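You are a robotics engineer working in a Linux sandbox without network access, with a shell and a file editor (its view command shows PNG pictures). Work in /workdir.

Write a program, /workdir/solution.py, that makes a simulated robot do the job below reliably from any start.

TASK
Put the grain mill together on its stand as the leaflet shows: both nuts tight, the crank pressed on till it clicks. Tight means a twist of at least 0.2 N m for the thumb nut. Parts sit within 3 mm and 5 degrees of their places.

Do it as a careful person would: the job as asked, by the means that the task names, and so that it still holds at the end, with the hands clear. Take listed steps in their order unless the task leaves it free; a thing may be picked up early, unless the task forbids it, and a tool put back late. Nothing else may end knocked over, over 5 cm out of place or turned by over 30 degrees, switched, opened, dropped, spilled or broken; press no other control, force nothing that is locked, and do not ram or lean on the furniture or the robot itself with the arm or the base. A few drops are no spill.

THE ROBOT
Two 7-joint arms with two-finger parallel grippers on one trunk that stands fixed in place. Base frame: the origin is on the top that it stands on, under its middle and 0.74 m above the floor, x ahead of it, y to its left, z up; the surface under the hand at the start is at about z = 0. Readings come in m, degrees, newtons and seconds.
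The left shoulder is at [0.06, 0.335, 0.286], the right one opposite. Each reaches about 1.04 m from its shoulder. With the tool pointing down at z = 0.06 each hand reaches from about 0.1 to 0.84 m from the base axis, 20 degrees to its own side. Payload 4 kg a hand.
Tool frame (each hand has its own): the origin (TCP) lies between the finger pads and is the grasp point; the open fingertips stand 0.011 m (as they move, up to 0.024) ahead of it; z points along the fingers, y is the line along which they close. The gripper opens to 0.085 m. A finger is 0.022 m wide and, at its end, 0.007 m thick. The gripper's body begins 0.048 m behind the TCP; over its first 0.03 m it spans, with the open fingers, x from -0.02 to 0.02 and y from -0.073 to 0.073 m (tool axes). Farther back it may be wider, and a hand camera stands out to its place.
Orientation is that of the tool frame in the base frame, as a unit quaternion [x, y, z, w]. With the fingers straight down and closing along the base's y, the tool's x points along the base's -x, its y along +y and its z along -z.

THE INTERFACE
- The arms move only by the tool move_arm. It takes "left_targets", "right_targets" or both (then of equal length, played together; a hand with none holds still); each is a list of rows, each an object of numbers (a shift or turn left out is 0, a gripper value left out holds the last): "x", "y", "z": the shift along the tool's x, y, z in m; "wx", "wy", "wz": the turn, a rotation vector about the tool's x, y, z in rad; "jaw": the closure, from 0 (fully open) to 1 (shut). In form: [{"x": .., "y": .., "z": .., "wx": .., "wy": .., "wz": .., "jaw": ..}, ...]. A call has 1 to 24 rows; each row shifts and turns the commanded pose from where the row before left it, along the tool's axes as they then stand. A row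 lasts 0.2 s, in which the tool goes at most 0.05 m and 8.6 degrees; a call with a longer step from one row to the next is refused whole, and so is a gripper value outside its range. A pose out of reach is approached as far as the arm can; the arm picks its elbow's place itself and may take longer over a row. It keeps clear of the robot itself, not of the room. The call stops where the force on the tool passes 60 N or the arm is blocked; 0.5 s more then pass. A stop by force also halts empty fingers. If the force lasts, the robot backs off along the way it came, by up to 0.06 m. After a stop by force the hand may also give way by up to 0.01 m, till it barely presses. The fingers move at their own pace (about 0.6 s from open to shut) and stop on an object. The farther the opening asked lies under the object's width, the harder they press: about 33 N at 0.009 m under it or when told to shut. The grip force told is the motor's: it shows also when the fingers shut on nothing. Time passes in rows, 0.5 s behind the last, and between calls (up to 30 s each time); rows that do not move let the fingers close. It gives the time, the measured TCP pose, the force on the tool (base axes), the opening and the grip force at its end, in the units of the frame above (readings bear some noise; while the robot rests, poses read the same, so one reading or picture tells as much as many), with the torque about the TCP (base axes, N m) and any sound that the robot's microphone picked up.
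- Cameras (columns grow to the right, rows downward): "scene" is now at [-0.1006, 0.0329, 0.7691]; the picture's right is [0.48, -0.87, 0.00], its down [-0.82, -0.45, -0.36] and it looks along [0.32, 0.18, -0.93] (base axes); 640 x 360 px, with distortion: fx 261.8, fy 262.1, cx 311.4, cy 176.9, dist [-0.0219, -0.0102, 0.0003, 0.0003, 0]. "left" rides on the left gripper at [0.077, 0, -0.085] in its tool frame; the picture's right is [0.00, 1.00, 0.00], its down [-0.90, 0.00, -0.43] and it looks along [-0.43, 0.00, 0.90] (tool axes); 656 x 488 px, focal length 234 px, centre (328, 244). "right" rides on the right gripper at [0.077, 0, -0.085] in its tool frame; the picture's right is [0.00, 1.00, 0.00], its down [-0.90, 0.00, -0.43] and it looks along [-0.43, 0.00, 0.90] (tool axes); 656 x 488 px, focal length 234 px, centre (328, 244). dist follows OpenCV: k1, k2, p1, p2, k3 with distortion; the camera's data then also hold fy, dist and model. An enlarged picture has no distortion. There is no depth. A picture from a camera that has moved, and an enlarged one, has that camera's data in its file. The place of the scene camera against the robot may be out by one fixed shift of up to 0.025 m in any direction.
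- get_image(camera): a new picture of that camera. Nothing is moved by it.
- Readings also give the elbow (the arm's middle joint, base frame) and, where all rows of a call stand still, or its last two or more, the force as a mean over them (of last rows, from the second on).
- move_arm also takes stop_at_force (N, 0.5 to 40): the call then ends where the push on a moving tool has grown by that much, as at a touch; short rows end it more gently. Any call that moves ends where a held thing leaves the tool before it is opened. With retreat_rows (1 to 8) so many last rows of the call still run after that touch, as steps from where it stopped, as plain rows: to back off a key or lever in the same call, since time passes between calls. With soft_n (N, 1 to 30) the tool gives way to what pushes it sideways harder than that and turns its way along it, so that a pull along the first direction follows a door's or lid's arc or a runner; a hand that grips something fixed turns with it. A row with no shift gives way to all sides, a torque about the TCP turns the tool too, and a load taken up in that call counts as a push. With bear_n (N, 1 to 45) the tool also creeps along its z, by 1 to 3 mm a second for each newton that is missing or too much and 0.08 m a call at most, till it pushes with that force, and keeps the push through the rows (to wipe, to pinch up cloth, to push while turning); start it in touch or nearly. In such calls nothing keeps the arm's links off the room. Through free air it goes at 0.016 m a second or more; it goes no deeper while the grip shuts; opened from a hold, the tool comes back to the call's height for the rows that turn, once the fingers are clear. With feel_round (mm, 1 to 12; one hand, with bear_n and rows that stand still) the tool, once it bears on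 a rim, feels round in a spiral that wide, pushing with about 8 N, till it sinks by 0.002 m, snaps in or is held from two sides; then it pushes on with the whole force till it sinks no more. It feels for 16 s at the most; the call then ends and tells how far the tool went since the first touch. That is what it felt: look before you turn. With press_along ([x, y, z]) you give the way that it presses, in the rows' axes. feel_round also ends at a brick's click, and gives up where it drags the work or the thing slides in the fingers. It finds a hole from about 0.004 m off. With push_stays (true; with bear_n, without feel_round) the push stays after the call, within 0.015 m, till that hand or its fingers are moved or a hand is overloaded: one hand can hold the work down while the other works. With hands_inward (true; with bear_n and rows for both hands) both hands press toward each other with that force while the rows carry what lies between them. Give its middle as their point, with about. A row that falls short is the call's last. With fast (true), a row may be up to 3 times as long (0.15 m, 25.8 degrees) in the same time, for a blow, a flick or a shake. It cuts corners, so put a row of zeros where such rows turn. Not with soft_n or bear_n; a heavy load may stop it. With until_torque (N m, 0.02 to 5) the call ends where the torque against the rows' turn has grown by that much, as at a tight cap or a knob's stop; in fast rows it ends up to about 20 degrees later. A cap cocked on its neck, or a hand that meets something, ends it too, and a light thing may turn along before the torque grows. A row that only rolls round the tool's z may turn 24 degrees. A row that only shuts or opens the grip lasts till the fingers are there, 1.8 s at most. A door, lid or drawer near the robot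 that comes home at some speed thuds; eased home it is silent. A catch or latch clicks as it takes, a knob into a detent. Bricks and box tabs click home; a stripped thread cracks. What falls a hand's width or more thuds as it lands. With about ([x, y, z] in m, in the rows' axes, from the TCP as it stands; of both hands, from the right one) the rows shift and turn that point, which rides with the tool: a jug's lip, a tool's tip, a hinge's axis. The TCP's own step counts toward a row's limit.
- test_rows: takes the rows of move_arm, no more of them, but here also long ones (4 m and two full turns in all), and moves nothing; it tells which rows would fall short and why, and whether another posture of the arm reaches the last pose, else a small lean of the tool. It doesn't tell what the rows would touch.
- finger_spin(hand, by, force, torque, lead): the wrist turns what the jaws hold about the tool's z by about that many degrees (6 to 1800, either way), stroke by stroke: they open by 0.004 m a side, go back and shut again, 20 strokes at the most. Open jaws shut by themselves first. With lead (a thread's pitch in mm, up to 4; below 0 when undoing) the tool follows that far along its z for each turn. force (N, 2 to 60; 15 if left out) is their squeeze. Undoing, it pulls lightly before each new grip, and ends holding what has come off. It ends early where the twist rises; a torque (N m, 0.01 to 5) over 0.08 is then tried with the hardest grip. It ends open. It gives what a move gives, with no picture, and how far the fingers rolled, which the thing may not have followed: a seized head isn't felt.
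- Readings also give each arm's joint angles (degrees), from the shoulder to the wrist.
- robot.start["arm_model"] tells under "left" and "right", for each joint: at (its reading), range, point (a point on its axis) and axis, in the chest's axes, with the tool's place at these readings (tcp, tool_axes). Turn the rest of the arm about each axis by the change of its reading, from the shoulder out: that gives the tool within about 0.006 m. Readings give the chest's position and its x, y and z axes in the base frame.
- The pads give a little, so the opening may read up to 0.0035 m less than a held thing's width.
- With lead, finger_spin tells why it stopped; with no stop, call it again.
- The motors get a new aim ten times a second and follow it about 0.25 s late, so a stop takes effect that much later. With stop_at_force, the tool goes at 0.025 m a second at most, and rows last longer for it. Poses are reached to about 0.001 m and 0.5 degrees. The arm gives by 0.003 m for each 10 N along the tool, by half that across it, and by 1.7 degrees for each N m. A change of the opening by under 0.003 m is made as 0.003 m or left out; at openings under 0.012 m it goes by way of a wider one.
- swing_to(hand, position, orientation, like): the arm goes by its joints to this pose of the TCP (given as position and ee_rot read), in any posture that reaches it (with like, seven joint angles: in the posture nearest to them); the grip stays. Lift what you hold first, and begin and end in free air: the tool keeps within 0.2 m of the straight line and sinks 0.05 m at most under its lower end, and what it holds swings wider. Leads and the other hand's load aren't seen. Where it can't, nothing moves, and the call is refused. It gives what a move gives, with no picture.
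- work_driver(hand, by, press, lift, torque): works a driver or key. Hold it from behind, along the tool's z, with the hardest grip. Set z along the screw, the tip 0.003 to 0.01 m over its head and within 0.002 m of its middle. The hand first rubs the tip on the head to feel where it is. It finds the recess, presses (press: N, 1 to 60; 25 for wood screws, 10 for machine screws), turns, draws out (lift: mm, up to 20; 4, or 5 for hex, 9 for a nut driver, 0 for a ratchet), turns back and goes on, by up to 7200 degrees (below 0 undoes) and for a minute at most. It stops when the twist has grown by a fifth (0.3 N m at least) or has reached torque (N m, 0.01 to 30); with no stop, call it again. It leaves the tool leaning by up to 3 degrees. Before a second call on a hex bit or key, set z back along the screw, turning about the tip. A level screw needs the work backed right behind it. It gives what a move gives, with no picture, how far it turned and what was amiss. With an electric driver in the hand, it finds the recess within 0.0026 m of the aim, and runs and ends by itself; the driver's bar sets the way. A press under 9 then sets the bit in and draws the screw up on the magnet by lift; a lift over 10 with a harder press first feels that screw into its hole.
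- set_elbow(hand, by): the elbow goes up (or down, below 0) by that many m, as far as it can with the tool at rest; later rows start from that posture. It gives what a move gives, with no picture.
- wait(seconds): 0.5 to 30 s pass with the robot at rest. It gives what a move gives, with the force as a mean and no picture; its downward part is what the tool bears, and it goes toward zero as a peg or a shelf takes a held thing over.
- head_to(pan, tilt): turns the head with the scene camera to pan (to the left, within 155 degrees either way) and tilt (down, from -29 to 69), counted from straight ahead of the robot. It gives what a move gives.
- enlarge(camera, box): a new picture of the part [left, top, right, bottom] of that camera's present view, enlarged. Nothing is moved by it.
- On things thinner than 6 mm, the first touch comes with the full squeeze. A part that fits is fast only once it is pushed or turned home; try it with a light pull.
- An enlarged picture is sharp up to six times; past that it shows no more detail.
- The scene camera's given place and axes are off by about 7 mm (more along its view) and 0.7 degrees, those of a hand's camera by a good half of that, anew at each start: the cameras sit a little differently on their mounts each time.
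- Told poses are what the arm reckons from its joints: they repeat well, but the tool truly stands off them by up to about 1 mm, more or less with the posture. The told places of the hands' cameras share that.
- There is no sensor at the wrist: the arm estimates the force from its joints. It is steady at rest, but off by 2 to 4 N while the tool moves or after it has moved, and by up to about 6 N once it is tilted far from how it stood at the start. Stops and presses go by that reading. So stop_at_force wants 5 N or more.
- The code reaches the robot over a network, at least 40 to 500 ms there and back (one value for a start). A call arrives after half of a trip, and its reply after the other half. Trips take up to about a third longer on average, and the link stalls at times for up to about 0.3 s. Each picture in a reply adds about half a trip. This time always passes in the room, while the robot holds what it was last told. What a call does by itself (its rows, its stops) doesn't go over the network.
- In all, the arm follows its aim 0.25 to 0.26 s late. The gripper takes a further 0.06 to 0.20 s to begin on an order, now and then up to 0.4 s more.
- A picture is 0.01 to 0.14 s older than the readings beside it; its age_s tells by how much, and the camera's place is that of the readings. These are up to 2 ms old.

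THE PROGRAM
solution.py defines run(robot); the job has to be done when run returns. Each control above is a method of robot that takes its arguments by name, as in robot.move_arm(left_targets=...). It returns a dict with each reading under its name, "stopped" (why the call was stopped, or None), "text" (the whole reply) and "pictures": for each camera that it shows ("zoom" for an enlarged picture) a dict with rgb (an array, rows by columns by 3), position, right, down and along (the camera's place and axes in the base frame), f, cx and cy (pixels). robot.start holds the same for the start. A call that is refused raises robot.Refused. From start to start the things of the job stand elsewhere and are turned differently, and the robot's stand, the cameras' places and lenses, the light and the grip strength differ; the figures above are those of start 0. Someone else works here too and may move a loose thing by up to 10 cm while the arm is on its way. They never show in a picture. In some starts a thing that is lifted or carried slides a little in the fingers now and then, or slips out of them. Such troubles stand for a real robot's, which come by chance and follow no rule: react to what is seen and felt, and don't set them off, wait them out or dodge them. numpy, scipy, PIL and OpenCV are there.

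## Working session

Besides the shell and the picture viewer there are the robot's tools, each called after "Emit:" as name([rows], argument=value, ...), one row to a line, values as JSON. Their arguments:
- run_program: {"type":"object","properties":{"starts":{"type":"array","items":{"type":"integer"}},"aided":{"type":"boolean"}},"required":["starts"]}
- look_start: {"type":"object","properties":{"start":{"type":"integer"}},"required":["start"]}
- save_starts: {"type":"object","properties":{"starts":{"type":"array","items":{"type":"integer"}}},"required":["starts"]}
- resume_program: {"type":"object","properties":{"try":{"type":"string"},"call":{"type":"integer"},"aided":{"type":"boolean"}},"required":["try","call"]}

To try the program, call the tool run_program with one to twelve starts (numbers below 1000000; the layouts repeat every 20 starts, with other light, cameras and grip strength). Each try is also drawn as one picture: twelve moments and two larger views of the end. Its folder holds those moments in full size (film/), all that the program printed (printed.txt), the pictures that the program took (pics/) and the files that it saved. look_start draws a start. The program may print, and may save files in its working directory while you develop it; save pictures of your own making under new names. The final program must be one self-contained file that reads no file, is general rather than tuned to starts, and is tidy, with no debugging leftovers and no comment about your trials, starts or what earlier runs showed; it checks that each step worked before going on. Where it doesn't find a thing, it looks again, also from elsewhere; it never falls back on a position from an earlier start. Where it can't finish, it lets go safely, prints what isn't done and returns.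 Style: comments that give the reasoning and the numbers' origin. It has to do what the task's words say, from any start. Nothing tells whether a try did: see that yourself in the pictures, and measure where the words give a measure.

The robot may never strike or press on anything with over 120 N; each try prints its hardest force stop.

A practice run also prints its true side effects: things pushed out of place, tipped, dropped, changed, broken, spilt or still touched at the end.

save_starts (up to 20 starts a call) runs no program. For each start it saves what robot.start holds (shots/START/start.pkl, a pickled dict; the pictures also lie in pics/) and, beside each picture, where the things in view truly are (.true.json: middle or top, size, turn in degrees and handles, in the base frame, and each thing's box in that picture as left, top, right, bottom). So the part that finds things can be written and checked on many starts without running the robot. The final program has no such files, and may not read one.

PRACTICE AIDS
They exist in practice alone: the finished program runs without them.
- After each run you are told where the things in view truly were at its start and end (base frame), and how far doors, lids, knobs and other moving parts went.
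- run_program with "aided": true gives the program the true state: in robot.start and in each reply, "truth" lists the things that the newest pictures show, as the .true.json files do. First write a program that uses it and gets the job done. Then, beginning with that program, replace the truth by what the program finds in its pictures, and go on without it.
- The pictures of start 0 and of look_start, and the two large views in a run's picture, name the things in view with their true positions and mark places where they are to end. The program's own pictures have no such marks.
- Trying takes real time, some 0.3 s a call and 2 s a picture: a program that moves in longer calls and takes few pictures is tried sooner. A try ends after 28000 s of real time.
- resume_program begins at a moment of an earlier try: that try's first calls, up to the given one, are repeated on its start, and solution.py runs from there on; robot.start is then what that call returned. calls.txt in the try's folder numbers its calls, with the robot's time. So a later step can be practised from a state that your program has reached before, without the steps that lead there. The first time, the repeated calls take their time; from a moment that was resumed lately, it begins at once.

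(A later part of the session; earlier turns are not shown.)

```bash
cd /workdir; cat src/55_hand.py src/60_parts.py
```

```text
# ----------------------------------------------------------------------------------------------
# The hand's bulk, and the room for it
# ----------------------------------------------------------------------------------------------

# In the tool frame, in mm, from the robot's description and from pictures of one hand by the other.
PAD = 11.0      # half a finger's width
HAND_BODY = Shape(
    Block((-20, -40, -95), (20, 40, -48)),
    Lathe([(0, -135), (37.5, -135), (37.5, -85), (0, -85)]),
    Lathe([(0, -360), (47, -360), (47, -135), (0, -135)]),
    Block((-58, -18, -119), (-37, 18, -84)),
    Block((37, -21, -116), (64, 21, -100)), Block((64, -21, -116), (93, 21, -85)),      # the camera on its bracket
    Block((37, -45, -160), (76, 45, -141))).surface(4 * MM)


def fingers(opening):
    """Pads, sloping backs, inner and outer links and drivers at an opening."""
    w, t = opening / 2 / MM, tip_ahead(opening) / MM
    return Shape(*[solid for s in (-1, 1) for solid in (
        Block((-PAD, s * w, t - 38), (PAD, s * (w + 7.5), t)),
        *[Block((-7.5, s * w, t - 32), (7.5, s * (w + 11 + up * 0.47), t - up)) for up in (7, 12, 17, 22, 27)],
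        Block((-13.5, s * w, t - 62), (13.5, s * (w + 31), t - 32)),
        Block((-19.5, s * min(w, 12), -55), (19.5, s * (w + 14), t - 38)),
        *[Block((-13.5, s * (y - 12), z - 10), (13.5, s * y, z)) for y, z in np.linspace((w + 33, t - 45), (63 + w / 4, -57 - w / 2), 6)[1:4]],
        Block((-13.5, 0, -95), (13.5, s * (62 + w / 4), -50)))])


def fingertips(opening):
    """The edges of the fingertips that their own camera sees well: round the light strip on each
    one's side, and the outline of its pad."""
    w, t = opening / 2 / MM, tip_ahead(opening) / MM
    return Shape(*[solid for s in (-1, 1) for solid in (
        Block((-PAD, s * (w + 1.07), t - 37.5), (PAD, s * (w + 6.3), t - 3.9), rims=lambda x, y, z: x > 10),
        Block((-PAD, s * w, t - 37.5), (PAD, s * (w + 1.07), t), rims=lambda x, y, z: abs(y) < w + 0.1 and (x < -10 or z > t - 1)))])


def hand_points(*openings):
    return np.vstack([HAND_BODY] + [fingers(opening).surface(3 * MM) for opening in openings])


class Hold:
    """A way to take a thing that rests on a level. The hand leans by `tilt`, with its camera up, and
    closes across `width`. The lowest corner of its pads is `low` over the level, and the spot `at`
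    lies `aside` from that corner along the tips' edge. All in mm. `cost` ranks the holds of one thing;
    one that isn't `firm` only serves to move it about on the bench."""

    def __init__(self, width, low, tilt=0, aside=PAD, at=(0, 0), yaw=0, cost=0.0, firm=True):
        self.width, self.cost, self.firm = width * MM, cost + abs(tilt) / 60, firm
        spot = shift(at[0] * MM, at[1] * MM, (low + aside * np.sin(np.radians(tilt))) * MM) @ turn("z", yaw)
        self.frame = shift(z=5 * MM) @ spot       # at the pads; y across them
        self.T = spot @ DOWN @ turn("y", tilt) @ shift((PAD - aside) * MM, 0, -tip_ahead(self.width))


def holds_at(opening, width):
    """Whether the jaws read as they should on a width. The pads give by up to 3.5 mm."""
    return max(width - 4.5 * MM, SHUT) < opening < width + 3.5 * MM


# The robot's own fixed parts: the arms' columns, and the head's mast with its foot and bracket.
MAST = np.array([-0.07, 0.0])
ROBOT = Shape(
    *[Lathe([(0, 0), (56, 0), (56, 420), (0, 420)], at=(60, y, 0)) for y in (-335, 335)],
    Lathe([(0, 0), (58, 0), (58, 140), (0, 140)]), Block((-150, -30, 0), (75, 30, 140)), Block((-150, -40, 0), (-30, 40, 800)))


def stamp(height, grid, shape, T):
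    """Raise a height map to a shape's top."""
    hull = apply(T, shape.hull)
    (i0, i1), (j0, j1) = grid.cells(np.array([hull.min(0), hull.max(0)]))
    window = np.s_[i0:i1 + 1, j0:j1 + 1]
    height[window] = np.maximum(height[window], heights(shape, T, grid.places[window]))


def grown(height, cells):
    return cv2.dilate(height, cv2.getStructuringElement(cv2.MORPH_ELLIPSE, (2 * cells + 1,) * 2))


class Terrain:
    """The heights round a place, to the mm. A hand comes and goes straight down and up, so it has a
    free way if all of it ends above them."""
    MARGINS = (0, 1, 2, 4, 7, 11)       # mm

    def __init__(self, place, relief, things):
        self.grid = Grid(place[:2] - 0.33, place[:2] + 0.33, MM)
        height = relief[BENCH.cells(self.grid.places)]
        for shape, T in things:
            stamp(height, self.grid, shape, T)
        # Heights are known better than places, so the margin over things is a quarter of that beside them.
        self.levels = [grown(np.where(height > 0, height + m * MM / 4, 0).astype(np.float32), m) for m in self.MARGINS]

    def clearance(self, poses, points):
        """For each pose the margin (mm) that the points keep; -1 where they would hit something."""
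        margins = np.full(len(poses), -1.0)
        for i, T in enumerate(poses):
            at = apply(T, points)
            cells = self.grid.cells(at)
            for margin, level in zip(self.MARGINS, self.levels):
                if np.any(at[:, 2] <= level[cells]):
                    break
                margins[i] = margin
        return margins


def outline_mask(view, things):
    """The pixels that the (shape, pose) things cover, with a fringe for the error of their poses."""
    mask = np.zeros(view.size[::-1], np.uint8)
    for shape, T in things:
        for solid in shape.solids:
            corners = apply(inv(view.T) @ T @ solid.T, solid.hull())
            if corners[:, 2].max() > 0.02:
                corners[:, 2] = np.maximum(corners[:, 2], 0.02)
                cv2.fillConvexPoly(mask, cv2.convexHull(np.clip(view.pixels(corners), -2e4, 2e4).astype(np.int32)), 1)
    return grown(mask, 5)


def map_relief(views, things):
    """The heights of all that isn't among the known things: leaflets, the wall, other people's work."""
    known = [outline_mask(v, things + v.covers) for v in views]
    bare = np.any([v.from_above(v.paint("bench"), 0, BENCH) > 0.6 for v in views], axis=0)
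    under = np.zeros(BENCH.shape, np.float32)
    for shape, T in things:
        stamp(under, BENCH, shape, T)
    ground = cv2.morphologyEx((bare | (grown(under, 3) > 0)).astype(np.uint8), cv2.MORPH_OPEN, np.ones((5, 5)))
    # Where the ground ends at the back stands a leaflet, which leans back by 30 degrees, or the wall.
    x = BENCH.places[..., 0]
    labels = ndimage.label((ground == 0) & (x > 0.2))[0]
    foot = ndimage.median_filter(np.where(labels == labels[-1, 0], x, 1).min(0), 101, mode="nearest")
    back = np.where(x > np.percentile(foot, 95), 1.0, np.clip((x - foot) * np.tan(np.radians(60)), 0, 0.28))
    # A cell of space is filled if no view sees bench through it and two see some other thing. Rays
    # that end on known things or at the back tell nothing.
    step, open_ground, marks = 15 * MM, (x < foot - 15 * MM) & (x > 0), []
    for v, hidden in zip(views, known):
        rays = v.on_level(np.stack(np.meshgrid(*map(np.arange, v.size)), axis=-1), 0)
        marks.append(np.uint8(255 * np.dstack([v.paint("bench"), (1 - v.paint("bench")) * open_ground[BENCH.cells(rays)]]) * (1 - hidden[..., None])))
    filled = []
    for z in np.arange(0, 0.25, step):
        seen = np.array([v.from_above(mark, z, BENCH) > 0.6 * 255 for v, mark in zip(views, marks)])
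        solid = ~seen[..., 0].any(0) & (seen[..., 1].sum(0) >= 2)
        filled.append(cv2.morphologyEx(solid.astype(np.uint8), cv2.MORPH_OPEN, np.ones((2, 2))))
    labels, count = ndimage.label(filled, np.ones((3, 3, 3)))
    # What counts stands on the bench with a foot of 1.5 square cm or more, outside of the 30 mm of
    # deep shade round the tall things that are known.
    standing = np.bincount(labels[0][(labels[0] > 0) & (grown(under, 15) < 0.04)], minlength=count + 1) > 36
    for n, layer in enumerate(labels):
        back = np.maximum(back, standing[layer] * step * (n + 1))
    return grown(back.astype(np.float32), 1)


# ----------------------------------------------------------------------------------------------
# The parts: how they rest, how they are held and where they go
# ----------------------------------------------------------------------------------------------

def plain_holds(width, low, **where):
    """Straight down if there is room; else with the pads a little to one side, or leaning."""
    return ([Hold(width, low, **where)] + [Hold(width, low, 0, PAD + s, cost=0.5, **where) for s in (-4, 4)]
            + [Hold(width, low, tilt, 5, cost=0.5, **where) for tilt in (15, 25, 35)])


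def past_the_spindle(width, low, aside):
    """The spindle stands higher over a low seat than the palm does over the fingertips, so the hand has
    to lean. From 35 degrees on the backs of the fingers also pass the posts. The plain holds serve to
    bring a part out of a tight corner."""
    return [Hold(width, low, tilt, aside, cost=-tilt / 30) for tilt in (35, 40, 45)] + plain_holds(width, low)


class Tumble:
    """How a round part is handled once it has fallen over. On its side its axis leans by `side`. It is
    gripped across `width`, at `height` along its axis and `aside` from it, with the fingertips up to
    `depth` past that spot (mm)."""

    def __init__(self, width, height, side=90.0, aside=0.0, depth=8.0, two_sided=False):
        self.width, self.side, self.depth, self.two_sided = width, side, depth * MM, two_sided
        self.spot = np.array([0, aside, height]) * MM

    def rest(self, shape, degrees):
        """The part leaning by so much, with holds that stand it up or lay it on its side. A wall can
        only be pinched from its open end, which rules out the latter."""
        goals = (0,) if self.spot[1] else (0, self.side)
        holds = [hold for goal in goals if abs(degrees - goal) < 120 for hold in self.holds(shape, degrees, goal)]
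        return Rest(shape, holds, 0 if degrees == 180 else 360, leaning(shape, degrees))

    def holds(self, shape, now, then):
        """The hand leans one way to take the part and about as much the other way to put it down."""
        before, after = leaning(shape, now), leaning(shape, then)
        spot, turned = apply(before, self.spot), after @ inv(before)
        for yaw, more in itertools.product((0, 180), (0, 8, 16, 30)):
            # The camera can't dip as far as it can rise, so the larger share goes to the end where it is up.
            tilt = (now - then) / 2 * (1 if yaw == 0 else -1) + more
            axes = (turn("z", yaw) @ DOWN @ turn("y", tilt))[:3, :3]
            # Draw the pads back till their corners clear the bench both times. If the part then slips
            # off their tips, let it be dropped the last few mm.
            for drop in (0, 2.5 * MM, 5 * MM):
                tip = spot + self.depth * axes[:, 2]
                for T, floor in [(np.eye(4), 1.5 * MM), (turned, MM - drop)] * 8:
                    corners = apply(T, [tip + s * PAD * MM * axes[:, 0] for s in (-1, 1)])
                    tip = tip + T[2, :3] * max(0, floor - corners[:, 2].min())
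                if (tip - spot) @ axes[:, 2] > 2.5 * MM - drop / 2:
                    yield Hold(self.width, tip[2] / MM - PAD * np.sin(np.radians(tilt)), tilt, at=tip[:2] / MM, yaw=yaw,
                               cost=drop / (5 * MM) + more / 30 + 0.5 * (tilt < -20))
                    break


def leaning(shape, degrees):
    T = turn("y", degrees)
    return shift(z=-apply(T, shape.hull)[:, 2].min()) @ T


class Part:
    """rests[0] is upright. seat: its pose on the stand. proud: how high over that it stays till it is
    screwed or pressed on. gates: what it is threaded on or into on its way down (the loose spindle, the
    posts or some other fixed thing), each with the height of the part's underside where they meet. In mm."""

    def __init__(self, name, rests, seat=None, tumble=None, proud=0, **gates):
        self.name, self.shape, self.seat, self.tumble, self.proud = name, rests[0].shape, seat, tumble, proud * MM
        self.rests = rests + ([tumble.rest(self.shape, tumble.side)] if tumble else [])
        self.gates = {gate: z * MM for gate, z in gates.items()}
        self.T, self.rest = None, rests[0]
        self.mounted = self.done = False        # on the stand; also screwed, pressed or pushed home
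        self.last = None        # where it was when it was lost from sight
        self.not_at = []        # places where a close look didn't show it

    def __str__(self):
        return self.name

    def lose(self, T):
        self.T, self.last = None, apply(T, self.shape.middle)

    def doubt(self):
        """Have it looked for anew, and rather elsewhere."""
        self.lose(self.T)
        self.not_at.append(self.last)

    def is_at(self, T, reach):
        """Whether it stands at a pose, or at one that looks the same."""
        return T is not None and any(np.less(apart(self.T, P), (reach, 6)).all() for P in self.rests[0].alike(T))

    def odds(self, score, place, near):
        """A likeness at a place counts less far from where the part is expected, and less each time that
        the place has failed a close look."""
        failed = sum(np.linalg.norm(place[:2] - p[:2]) < 8 * MM for p in self.not_at)
        return score / (1 + (np.linalg.norm(place[:2] - near[:2]) / 0.9) ** 2) * 0.6 ** failed

    def turns(self):
        """The ways in which it may be turned. A short, round part may lean at any angle."""
        if not self.tumble or self.shape is SPINDLE:
            return [turn("z", h) @ rest.T for rest in self.rests for h in range(0, rest.period or 1, 4)]
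        return [turn("z", h) @ turn("y", a) for a in range(0, 91 if self.tumble.two_sided else 181, 15)
                for h in np.linspace(0, 360, 1 + int(24 * np.sin(np.radians(a))), endpoint=False)]

    def settle(self, T):
        """Take a measured pose for the part's, made exact where it is near to a rest or a level."""
        middle = apply(T, self.shape.middle)
        if self.tumble:
            axis = T[:3, 2] * (-1 if self.tumble.two_sided and T[2, 2] < 0 else 1)
            degrees = np.degrees(np.arccos(np.clip(axis[2], -1, 1)))
            degrees = next((a for a in (0, self.tumble.side, 180) if abs(a - degrees) < 6), degrees)
            self.rest, yaw = self.tumble.rest(self.shape, degrees) if degrees else self.rests[0], heading(axis)
        else:
            self.rest = max(self.rests, key=lambda rest: rest.T[2, :3] @ T[2, :3])
            yaw = heading((T @ inv(self.rest.T))[:, 0])
        T = turn("z", yaw) @ self.rest.T
        T = shift(*middle - apply(T, self.shape.middle)) @ T
        low = apply(T, self.shape.hull)[:, 2].min()
        self.T = shift(z=next((z * MM - low for z in (0, PLATE, DECK) if abs(z * MM - low) < 3 * MM), 0)) @ T


def mill_parts():
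    """The parts in the leaflet's order. Each seat follows from the sizes of the parts under it."""
    def at(z, y=0.0, yaw=0.0):
        return shift(0, y * MM, z * MM) @ turn("z", yaw)

    both = (0, 180)
    flour_bin = Rest(BIN, [hold for yaw in both for hold in (
        [Hold(60, 26, tilt, at=(-12, 0), yaw=yaw) for tilt in (0, 15, 30)]
        + [Hold(60, 24, tilt, at=(x, 0), yaw=yaw, cost=2) for x in (-26, 4, 26) for tilt in (-20, -12, 0, 12, 20, 35)]
        + [Hold(4, 30, tilt, at=(0, y), yaw=yaw, cost=2.5) for y in (-28, 28) for tilt in (0, 20, 35)])], 360)
    bush, nut = Rest(BUSH, plain_holds(23.6, 9.5)), Rest(NUT, plain_holds(25.6, 5))
    # The hopper is wider than the jaws open, so its rim is pinched. Pads that lean only catch that with a corner.
    hopper = Rest(HOPPER, [Hold(3, 39, tilt, PAD if tilt == 0 else 6, at=(0, 42.6), yaw=yaw, cost=tilt / 10, firm=tilt == 0)
                           for tilt in (0, 8, 15, 25) for yaw in both])
    bridge = Rest(BRIDGE, [Hold(26, 1.5, tilt, PAD if tilt == 0 else 4, at=(x, 0), cost=abs(x) / 30)
                           for x in (0, -25, 25) for tilt in (0, 20, 35)], 180)
    # The crank lies on its hub and its knob. A hold on the knob that leans by about 45 degrees leans
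    # as much the other way once the crank stands.
    on_its_side = [Rest(CRANK, [Hold(24, 1.5, tilt, 0, at=(72, -5.5 * s), yaw=-90 * s, cost=abs(tilt - 45) / 20) for tilt in (35, 45, 55)]
                        + [Hold(24, 4, tilt, at=(72, -5.5 * s), yaw=yaw) for tilt in (0, 10, 20, 30) for yaw in (-90, 90)]
                        + [Hold(4.7, 6, tilt, at=(x, 16 * s), yaw=yaw, cost=abs(x - 46) / 20) for x in (26, 40) for tilt in (0, 20, 35) for yaw in both],
                        360, shift(z=11.5 * MM) @ turn("x", 88 * s) @ shift(z=-18.5 * MM)) for s in (-1, 1)]
    bush_over, nut_over = Tumble(23.6, 12.5), Tumble(25.6, 9.3)
    return [
        Part("flour bin", [flour_bin], at(PLATE)),
        Part("lower bush", [bush], at(66), bush_over, fixed=DECK + 1),
        Part("spindle", [Rest(SPINDLE, [Hold(10, 112, tilt) for tilt in (0, 15)])], at(68), Tumble(10, 120, 92), fixed=84),
        Part("spacer", [Rest(SPACER, past_the_spindle(19.4, 1, 3))], at(89), Tumble(19.4, 4.5, two_sided=True), spindle=SPINDLE_TOP),
        Part("cone burr", [Rest(CONE, past_the_spindle(33.6, 1, 4))], at(98), Tumble(32, 5, 104), spindle=SPINDLE_TOP),
        Part("burr housing", [Rest(HOUSING, past_the_spindle(59.8, 15, 14))], at(DECK), Tumble(59.8, 19, depth=3.5), fixed=80),
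        Part("ring burr", [Rest(RING_BURR, past_the_spindle(50.8, 13, 7))], at(100), Tumble(50.8, 12), fixed=112),
        Part("hopper", [hopper], at(112), Tumble(3, 44, 69, 42.6), fixed=124),
        Part("bridge", [bridge], at(158, yaw=90), spindle=SPINDLE_TOP, posts=POST_TOP),
        Part("left thumb nut", [nut], at(168, POST_Y), nut_over, proud=6, posts=POST_TOP),
        Part("right thumb nut", [nut], at(168, -POST_Y), nut_over, proud=6, posts=POST_TOP),
        Part("upper bush", [bush], at(160), bush_over, spindle=SPINDLE_TOP, fixed=168),
        Part("setting ring", [Rest(SETTING_RING, plain_holds(31.3, 1.5))], at(178), Tumble(31.3, 5, two_sided=True), fixed=SPINDLE_TOP),
        Part("crank", [Rest(CRANK, [Hold(22, 2, yaw=yaw) for yaw in both], 360)] + on_its_side, at(188, yaw=-90), proud=3, fixed=SPINDLE_TOP),
    ]


# The bin is set down with its back end 5 mm short of its slot; the fingers can carry it half in.
BEFORE_SLOT, HALF_IN = shift(-90 * MM, 0, PLATE * MM), shift(-56 * MM, 0, PLATE * MM)
# The spindle is found by the holder that it stands in, with its foot 14 mm over the bench.
IN_HOLDER = shift(z=14 * MM)
LOADED_HOLDER = Rest(Shape(*HOLDER.solids, Lathe(SPINDLE.solids[0].profile / MM, at=(0, 0, 14))), period=90)
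```

```bash
cd /workdir; cat src/65_plan.py src/40_mill.py
```

```text
# ----------------------------------------------------------------------------------------------
# What stands where, and planning a part's way
# ----------------------------------------------------------------------------------------------

GAP, RELEASE_GAP = 6 * MM, 2.5 * MM     # between each pad and the part, on the way to it and from it
# Swings keep what is carried over the mill, the highest thing in front of the leaflets (0.21 m), even
# if they sink by the 0.05 m that the robot's description allows for.
CEILING = 0.26
ALOFT = shift(z=6 * MM)     # a part is set down by touch, so its place on the bench is planned a little over it
PASSING, LOOSE_THINGS = 12 * MM, 40 * MM      # a carried part also passes over a bin or hopper that someone has moved


class Mishap(Exception):
    """A step didn't work out as planned."""


class Station:
    """A tool pose near the work, the pose straight over it that an arm swings to, and its posture there."""

    def __init__(self, cost, T, above, posture):
        self.cost, self.T, self.above, self.posture = cost, T, above, posture


class Plan:
    """An arm takes a part with one hold (`grip`: the tool in the part's frame) and brings it elsewhere."""

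    def __init__(self, arm, hold, grip, picks, places):
        # The less the joints have to turn between the two stations, the shorter and simpler the way.
        costs = np.array([[a.cost + b.cost + np.abs(a.posture - b.posture).max() / 70 for b in places] for a in picks])
        self.arm, self.hold, self.grip, self.cost = arm, hold, grip, hold.cost + costs.min()
        self.picks = [picks[i] for i in costs.min(1).argsort()]
        self.places = [places[i] for i in costs[costs.min(1).argmin()].argsort()]


class Grasp:
    """A part in a hand. In the tool frame: T is its pose, `pads` the frame of the pads' touch, and
    `seen` the pose that its picture gave, which shares the errors of later pictures."""

    def __init__(self, part, plan):
        self.part, self.width, self.T = part, plan.hold.width, inv(plan.grip)
        self.pads = self.T @ inv(part.rest.T) @ plan.hold.frame
        self.seen, self.agreement = self.T, 0.0


def attitude(T):
    """All holds close along a level line, so a heading and a tilt tell how the hand is turned."""
    yaw = heading(T[:3, 1]) - 90
    along = turn("z", -yaw)[:3, :3] @ T[:3, 2]
    return yaw, np.degrees(np.arctan2(-along[0], -along[2]))


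class Bench:
    def __init__(self, arms):
        self.arms, self.parts = arms, mill_parts()
        self.holder = Part("spindle holder", [LOADED_HOLDER])
        self.stand = None
        self.relief = np.zeros(BENCH.shape, np.float32)
        self.barred = []        # (arm, tool pose) that the robot couldn't reach after all

    def part(self, name):
        return next(p for p in self.parts if p.name == name)

    def things(self, but=None, near=None, reach=0.2):
        """(shape, pose) of all that is known."""
        known = [(STAND, self.stand), (HOLDER, self.holder.T)] + [(p.shape, p.T) for p in self.parts if p is not but]
        return [(shape, T) for shape, T in known if T is not None and (near is None or np.linalg.norm(T[:2, 3] - near[:2]) < reach)]

    def terrain(self, place, but=None):
        return Terrain(place, self.relief, self.things(but, place, 0.45) + [(ROBOT, np.eye(4))])

    def stations(self, poses, points, terrain, height, strokes=()):
        """For each arm the tool poses that it reaches with room for the hand, the best first.
        strokes: shifts that the hand has to be able to make from there."""
        poses = np.array(poses)
        margins = np.min([terrain.clearance(S @ poses, points) for S in (np.eye(4), *strokes)], axis=0)
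        poses, margins = poses[margins >= 0], margins[margins >= 0]
        found = {arm: [] for arm in self.arms}
        if not len(poses):
            return found
        swivels = np.array([0.0, -35, 35, -70, 70])
        lows = np.tile(poses, (len(swivels), 1, 1))
        highs = lows.copy()
        highs[:, 2, 3] = np.maximum(height, lows[:, 2, 3] + 0.03)
        swivel = np.repeat(swivels, len(poses))
        for arm in self.arms:
            q, room = arm.chain.solve(highs, swivel)
            low_q, low_room = arm.chain.follow(q, lows)
            room = np.min([room, low_room] + [arm.chain.follow(low_q, S @ lows)[1] for S in strokes], axis=0)
            cost = (np.tile(6 / (1 + margins), len(swivels)) + np.maximum(0, 22 - room) / 8 + np.abs(swivel) / 60
                    + np.abs(low_q[:, 6]) / 400 + np.abs(low_q[:, 3] - 100) / 100 + self.crowding(arm, low_q))
            cost = np.where(room > 4, cost, np.inf).reshape(len(swivels), -1)
            for i, k in enumerate(cost.argmin(0) * len(poses) + np.arange(len(poses))):
                if np.isfinite(cost.flat[k]) and not any(a is arm and np.less(apart(T, poses[i]), (0.015, 20)).all() for a, T in self.barred):
                    found[arm].append(Station(cost.flat[k], poses[i], highs[k], q[k]))
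            found[arm].sort(key=lambda s: s.cost)
        return found

    def crowding(self, arm, postures):
        """A cost for postures near the mast or the other arm's column. The robot keeps a wide berth
        round its own parts and may refuse them."""
        T, points, _ = arm.chain.forward(postures)
        elbow, wrist, camera = points[:, 3], points[:, 5], (T @ arm.camera)[:, :3, 3]
        body = np.array([elbow, (elbow + wrist) / 2, wrist, camera, T[:, :3, 3]])[..., :2]
        column = arm.chain.points[0, :2] * (1, -1)
        return sum(np.maximum(0, 0.18 - np.linalg.norm(body - place, axis=2).min(0)) for place in (MAST, column)) / 0.025

    def plan(self, part, rest, starts, goals=None):
        """The best way to bring a part from one of the starts to one of the goals, or else to its seat.
        None if there is none."""
        holds, strokes = [hold for hold in rest.holds if goals or hold.firm], []
        if not goals and part.shape is BIN:
            goals, strokes = [self.stand @ BEFORE_SLOT], [self.stand @ HALF_IN @ inv(self.stand @ BEFORE_SLOT)]
        goals = goals or part.rests[0].alike(self.stand @ part.seat)
        here, there = self.terrain(starts[0][:3, 3], part), self.terrain(goals[0][:3, 3], part)
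        best = None
        for hold in sorted(holds, key=lambda h: h.cost):
            if best and best.cost < hold.cost + 1.5:
                break
            grip = inv(rest.T) @ hold.T
            places = self.stations([T @ grip for T in goals], hand_points(hold.width, hold.width + 2 * RELEASE_GAP), there,
                                   carrying_height(part.shape, goals[0], grip), strokes)
            if not any(places.values()):
                continue
            picks = self.stations([T @ grip for T in starts], hand_points(hold.width, hold.width + 2 * GAP), here,
                                  carrying_height(part.shape, starts[0], grip))
            for arm in self.arms:
                if picks[arm] and places[arm]:
                    plan = Plan(arm, hold, grip, picks[arm], places[arm])
                    best = plan if best is None or plan.cost < best.cost else best
        return best

    def route(self, part):
        """A part's next move: to its seat if one hold allows that, else to a free spot that leads on.
        Gives the plan, and for a move to a free spot how the part will rest there."""
        upright, starts = part.rests[0], part.rest.alike(part.T)

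        def goes_on(rest):
            # What has fallen over is stood up and taken anew; only the spindle can't stand by itself.
            return rest is upright or part.shape is SPINDLE

        plan = goes_on(part.rest) and self.plan(part, part.rest, starts)
        if plan:
            return plan, None
        spots = self.free_spots(part)
        for rest in part.rests[part.shape is SPINDLE:]:
            for spot in spots:
                goals = rest.at(spot)
                onward = self.plan(part, rest, goals, None if goes_on(rest) else [ALOFT @ T for T in upright.at(spot)])
                if onward and rest.period:
                    goals = [s.T @ inv(onward.grip) for s in onward.picks[:8]]
                plan = onward and self.plan(part, part.rest, starts, [ALOFT @ T for T in goals])
                if plan:
                    return plan, rest
        return None, None

    def way_aside(self, part):
        """A plan that moves a part to a free spot as it lies, or None."""
        plans = (self.plan(part, part.rest, part.rest.alike(part.T), [ALOFT @ T for T in part.rest.at(spot)])
                 for spot in self.free_spots(part, part.T[:3, 3]))
        return next(filter(None, plans), None)

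    def loose(self):
        """The parts that could be set aside."""
        return [p for p in self.parts if p.T is not None and not p.mounted and p.shape is not SPINDLE]

    def in_the_lane(self):
        """The parts that the bin would meet where it is set down before its slot, overhanging the plate."""
        points = apply(shift(z=MM) @ self.stand @ BEFORE_SLOT, BIN.surface())
        return [p for p in self.loose() if p.shape is not BIN
                and Terrain(points[0], 0 * self.relief, [(p.shape, p.T)]).clearance([np.eye(4)], points)[0] < 4]

    def skyline(self, but=None):
        height = self.relief.copy()
        for shape, T in self.things(but) + [(ROBOT, np.eye(4))]:
            stamp(height, BENCH, shape, T)
        return height

    def ways(self, arm, goal):
        """Ways to carry a part to over a goal, as lists of tool poses, the best first. They keep low,
        so that a part that slips out doesn't fall far, but pass all things by PASSING."""
        grasp, start = arm.grasp, arm.aim
        cells = round(PASSING / BENCH.step)
        level = grown(np.maximum(self.skyline(), LOOSE_THINGS).astype(np.float32), cells) + PASSING
        points = np.vstack([hand_points(grasp.width)[::3], apply(grasp.T, grasp.part.shape.surface())])
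        (yaw, tilt), (end_yaw, end_tilt) = attitude(start), attitude(goal)
        line, short = goal[:3, 3] - start[:3, 3], wrap(end_yaw - yaw)
        found = []
        for spin, bow in itertools.product((short, short - np.copysign(360, short)), (0, 0.25, -0.25)):
            # Two samples for each row of 25 mm or 8 degrees.
            n = 2 * int(max(np.linalg.norm(line[:2]) * (1 + abs(bow)) / 0.025, np.hypot(spin, end_tilt - tilt) / 8) + 1)
            poses = np.array([shift(*start[:3, 3] + t * line + 4 * t * (1 - t) * bow * np.cross(UP, line))
                              @ turn("z", yaw + t * spin) @ DOWN @ turn("y", tilt + t * (end_tilt - tilt)) for t in np.linspace(0, 1, n + 1)])
            poses[-1] = goal
            need = np.array([T[2, 3] + (level[BENCH.cells(at)] - at[:, 2]).max() for T in poses for at in [apply(T, points)]])
            need[[0, -1]] = np.maximum(need[[0, -1]], (start[2, 3], goal[2, 3]))
            need, poses = ndimage.maximum_filter1d(need, 3)[::2], poses[::2]
            need = (need - 0.04 * np.abs(np.subtract.outer(*[np.arange(len(need))] * 2))).max(1)      # 40 mm a row up or down
            poses[:, 2, 3] = np.minimum(np.maximum.accumulate(need), np.maximum.accumulate(need[::-1])[::-1])
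            posture, room = arm.posture[None], 90
            for T in poses:
                posture, left = arm.chain.follow(posture, T[None])
                room = min(room, left[0])
            if need.max() < 0.45:
                found.append((poses[:, 2, 3].sum() + 0.05 * len(poses) + 100 * (room < 3), list(poses)))
        return [poses for _, poses in sorted(found, key=lambda f: f[0])]

    def free_spots(self, part, not_near=None):
        """Places to set a part down at: well clear of all else, and handy to the stand and both arms."""
        height = self.skyline(part)
        stamp(height, BENCH, BIN, self.stand @ BEFORE_SLOT)
        if not_near is not None:
            height[BENCH.cells(not_near)] = 0.1
        room = np.minimum(ndimage.distance_transform_edt(height == 0), ndimage.distance_transform_edt(height < 0.05) - 20) * BENCH.step
        room -= np.hypot(*part.shape.size[:2]) / 2
        x, y = np.moveaxis(BENCH.places, -1, 0)
        merit = np.minimum(room, 0.05) - 0.1 * np.hypot(x - 0.3, y - 0.6 * self.stand[1, 3])
        merit[(room < 0.01) | (x < 0.14) | (x > 0.5)] = -np.inf
        spots = []
        while len(spots) < 8 and merit.max() > -0.06:
            spots.append(BENCH.places[np.unravel_index(merit.argmax(), merit.shape)])
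            merit[np.linalg.norm(BENCH.places - spots[-1], axis=2) < 0.07] = -np.inf
        return spots

    def hints(self, part, views, near):
        """Where the views suggest that a part lies, as (x, y, level), the likeliest first."""
        others, on_stand, found = self.things(part), heights(STAND, self.stand, BENCH.places), []
        for z in (0.0, PLATE * MM, DECK * MM):
            extent = grown(np.uint8(np.abs(on_stand - z) < MM), 5) > 0 if z else None
            taken = [(apply(T, shape.middle), shape.size[:2].min() / 2) for shape, T in others
                     if shape is not STAND and apply(T, shape.hull)[:, 2].max() > z]
            found += [(score, footing(part.shape, T)) for rest in part.rests for score, T in rest.find(views, near, others, taken, 4, (z, extent))]
        places = [place for _, place in sorted(found, key=lambda f: -part.odds(*f, near))]
        return [p for i, p in enumerate(places) if all(np.linalg.norm(p - q) > 12 * MM for q in places[:i])]

    def seat(self, part):
        """A part's pose on the stand before it is screwed or pressed on."""
        return shift(z=part.proud) @ self.stand @ part.seat

    def in_holder(self):
        return None if self.holder.T is None else self.holder.T @ IN_HOLDER


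def carrying_height(shape, T, grip):
    """The TCP's height at which a part that is held in the pose T passes over everything."""
    return CEILING + max((T @ grip)[2, 3] - apply(T, shape.hull)[:, 2].min(), 0.025)
# ----------------------------------------------------------------------------------------------
# The mill. Sizes (mm) are measured on its parts; each has its origin in the middle of its underside.
# ----------------------------------------------------------------------------------------------

PLATE, DECK, DECK_FRONT = 10.0, 74.0, -44.6     # the stand's origin is under the spindle, x to its back
POST_Y, POST_TOP, SPINDLE_TOP = 52.0, 185.0, 202.0


def circle(radius, x, y, z):
    return Lathe([(radius, 0), (radius + 0.01, 0)], at=(x, y, z + 0.01), rims=[0], walls=False)


POSTS = [Lathe([(0, DECK), (3, DECK), (3, POST_TOP - 1), (2, POST_TOP), (0, POST_TOP)], at=(0, y, 0), rims=[3])
         for y in (-POST_Y, POST_Y)]
STAND = Shape(
    Block((-117.6, -71.7, 0), (51.6, 71.7, PLATE), "walnut", lambda x, y, z: z > 9),
    Block((DECK_FRONT, -61.6, 64), (44.6, 61.6, DECK), "walnut", lambda x, y, z: z > 73 or x < -44 and abs(y) > 61 and z > 65),
    *[Block((DECK_FRONT, 32.3 * s, PLATE), (44.6, 61.6 * s, 64), "walnut", lambda x, y, z: x < -44 and 11 < z < 63) for s in (-1, 1)],
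    Lathe([(30.35, DECK), (34.9, DECK), (34.9, 80), (32.15, 80), (30.35, 78.1)], rims=[2, 3, 4], walls=False),
    Lathe([(8.05, 66), (12.1, 66), (12.1, DECK + 0.8), (8.05, DECK + 0.8)], rims=[2, 3], walls=False),
    *[circle(4, x, y, 12.7) for x in (-62, -103.8) for y in (-59.8, 59.8)],
    *POSTS)
BIN = Shape(    # 80 x 60 x 46 with 4 mm walls; its rounded edges show 0.4 mm inside of that
    Block((-39.6, -29.6, 0), (39.6, 29.6, 4), "teak", lambda x, y, z: z < 1),
    *[Block((-39.6, 26.2 * s, 0), (39.6, 29.6 * s, 45.7), "teak", lambda x, y, z: z > 45 and x == 0 or abs(y) > 29 and 1 < z < 45) for s in (-1, 1)],
    *[Block((36.2 * s, -29.6, 0), (39.6 * s, 29.6, 45.7), "teak", lambda x, y, z: z > 45 and y == 0) for s in (-1, 1)],
    Lathe([(0, 0), (6, 0), (7.9, 2), (7.9, 20), (0, 20)], "brass", at=(-59.6, 0, 29), along="x", rims=[2]), rough=0.55)
BUSH = Shape(Lathe([(5.3, 0), (6.9, 0), (8, 1.1), (8, 7.6), (12.05, 7.6), (12.05, 17.2), (6.6, 17.2), (5.3, 16.1)], "white"), rough=0.2)
SPINDLE = Shape(Lathe([(0, 0), (3.9, 0), (5, 1.1), (5, 16), (8.85, 16), (8.85, 21), (5, 21), (5, 132.6), (3.6, 134), (0, 134)], "tin"))
HOLDER = Shape(Block((-30, -30, 0), (30, 30, 5), "teak"), Block((-23.8, -23.8, 5), (23.8, 23.8, 30), "teak", lambda x, y, z: z > 6))
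SPACER = Shape(Lathe([(6.65, 0), (9.95, 0), (9.95, 8.8), (6.65, 8.8), (5.4, 7.7), (5.4, 1.1)], "red"), rough=0.2)
CONE = Shape(Lathe([(5.7, 0), (17, 0), (10.4, 26), (5.7, 26)], "iron"), rough=0.45)
HOUSING = Shape(Lathe([(20.95, 0), (29.9, 0), (29.9, 38), (27.15, 38), (25.9, 36.8), (25.9, 26), (20.95, 26)], "green"))
RING_BURR = Shape(Lathe([(18.6, 0), (25.4, 0), (25.4, 22.6), (24.2, 24), (21, 24), (18.6, 21.2)], "iron", rims=[1, 2, 3, 4, 5]))
HOPPER = Shape(Lathe([(26, 0), (29.7, 0), (29.7, 15), (44, 37.3), (44, 45.2), (41.2, 45.2), (41.2, 37.2), (26, 15)], "tin"))
BRIDGE = Shape(Block((-64, -13, 0), (64, 13, 10), "green"), circle(8.4, 0, 0, 10), *[circle(3.65, x, 0, 10) for x in (-POST_Y, POST_Y)])
NUT = Shape(Lathe([(3.3, 0), (5.8, 0), (5.8, 4.5), (12.8, 4.5), (12.8, 13), (12, 14), (3.3, 14)], "brass", rims=[0, 1, 3, 5, 6]), rough=0.35)
SETTING_RING = Shape(Lathe([(6.4, 0), (15.85, 0), (15.85, 9.7), (6.4, 9.7)], "iron"), rough=0.35)
CRANK = Shape(
    Lathe([(0, 14), (5.4, 14), (5.4, 1.3), (6.7, 0), (11, 0), (11, 17.5), (0, 17.5)], "tin"),
    Block((8, -6.9, 0.2), (81.4, 6.9, 4.6), "tin"),
    Lathe([(0, 4.7), (7, 4.7), (12, 16), (12, 32), (6.9, 37), (0, 37)], "red", at=(72, 0, 0), rims=[4]))
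```

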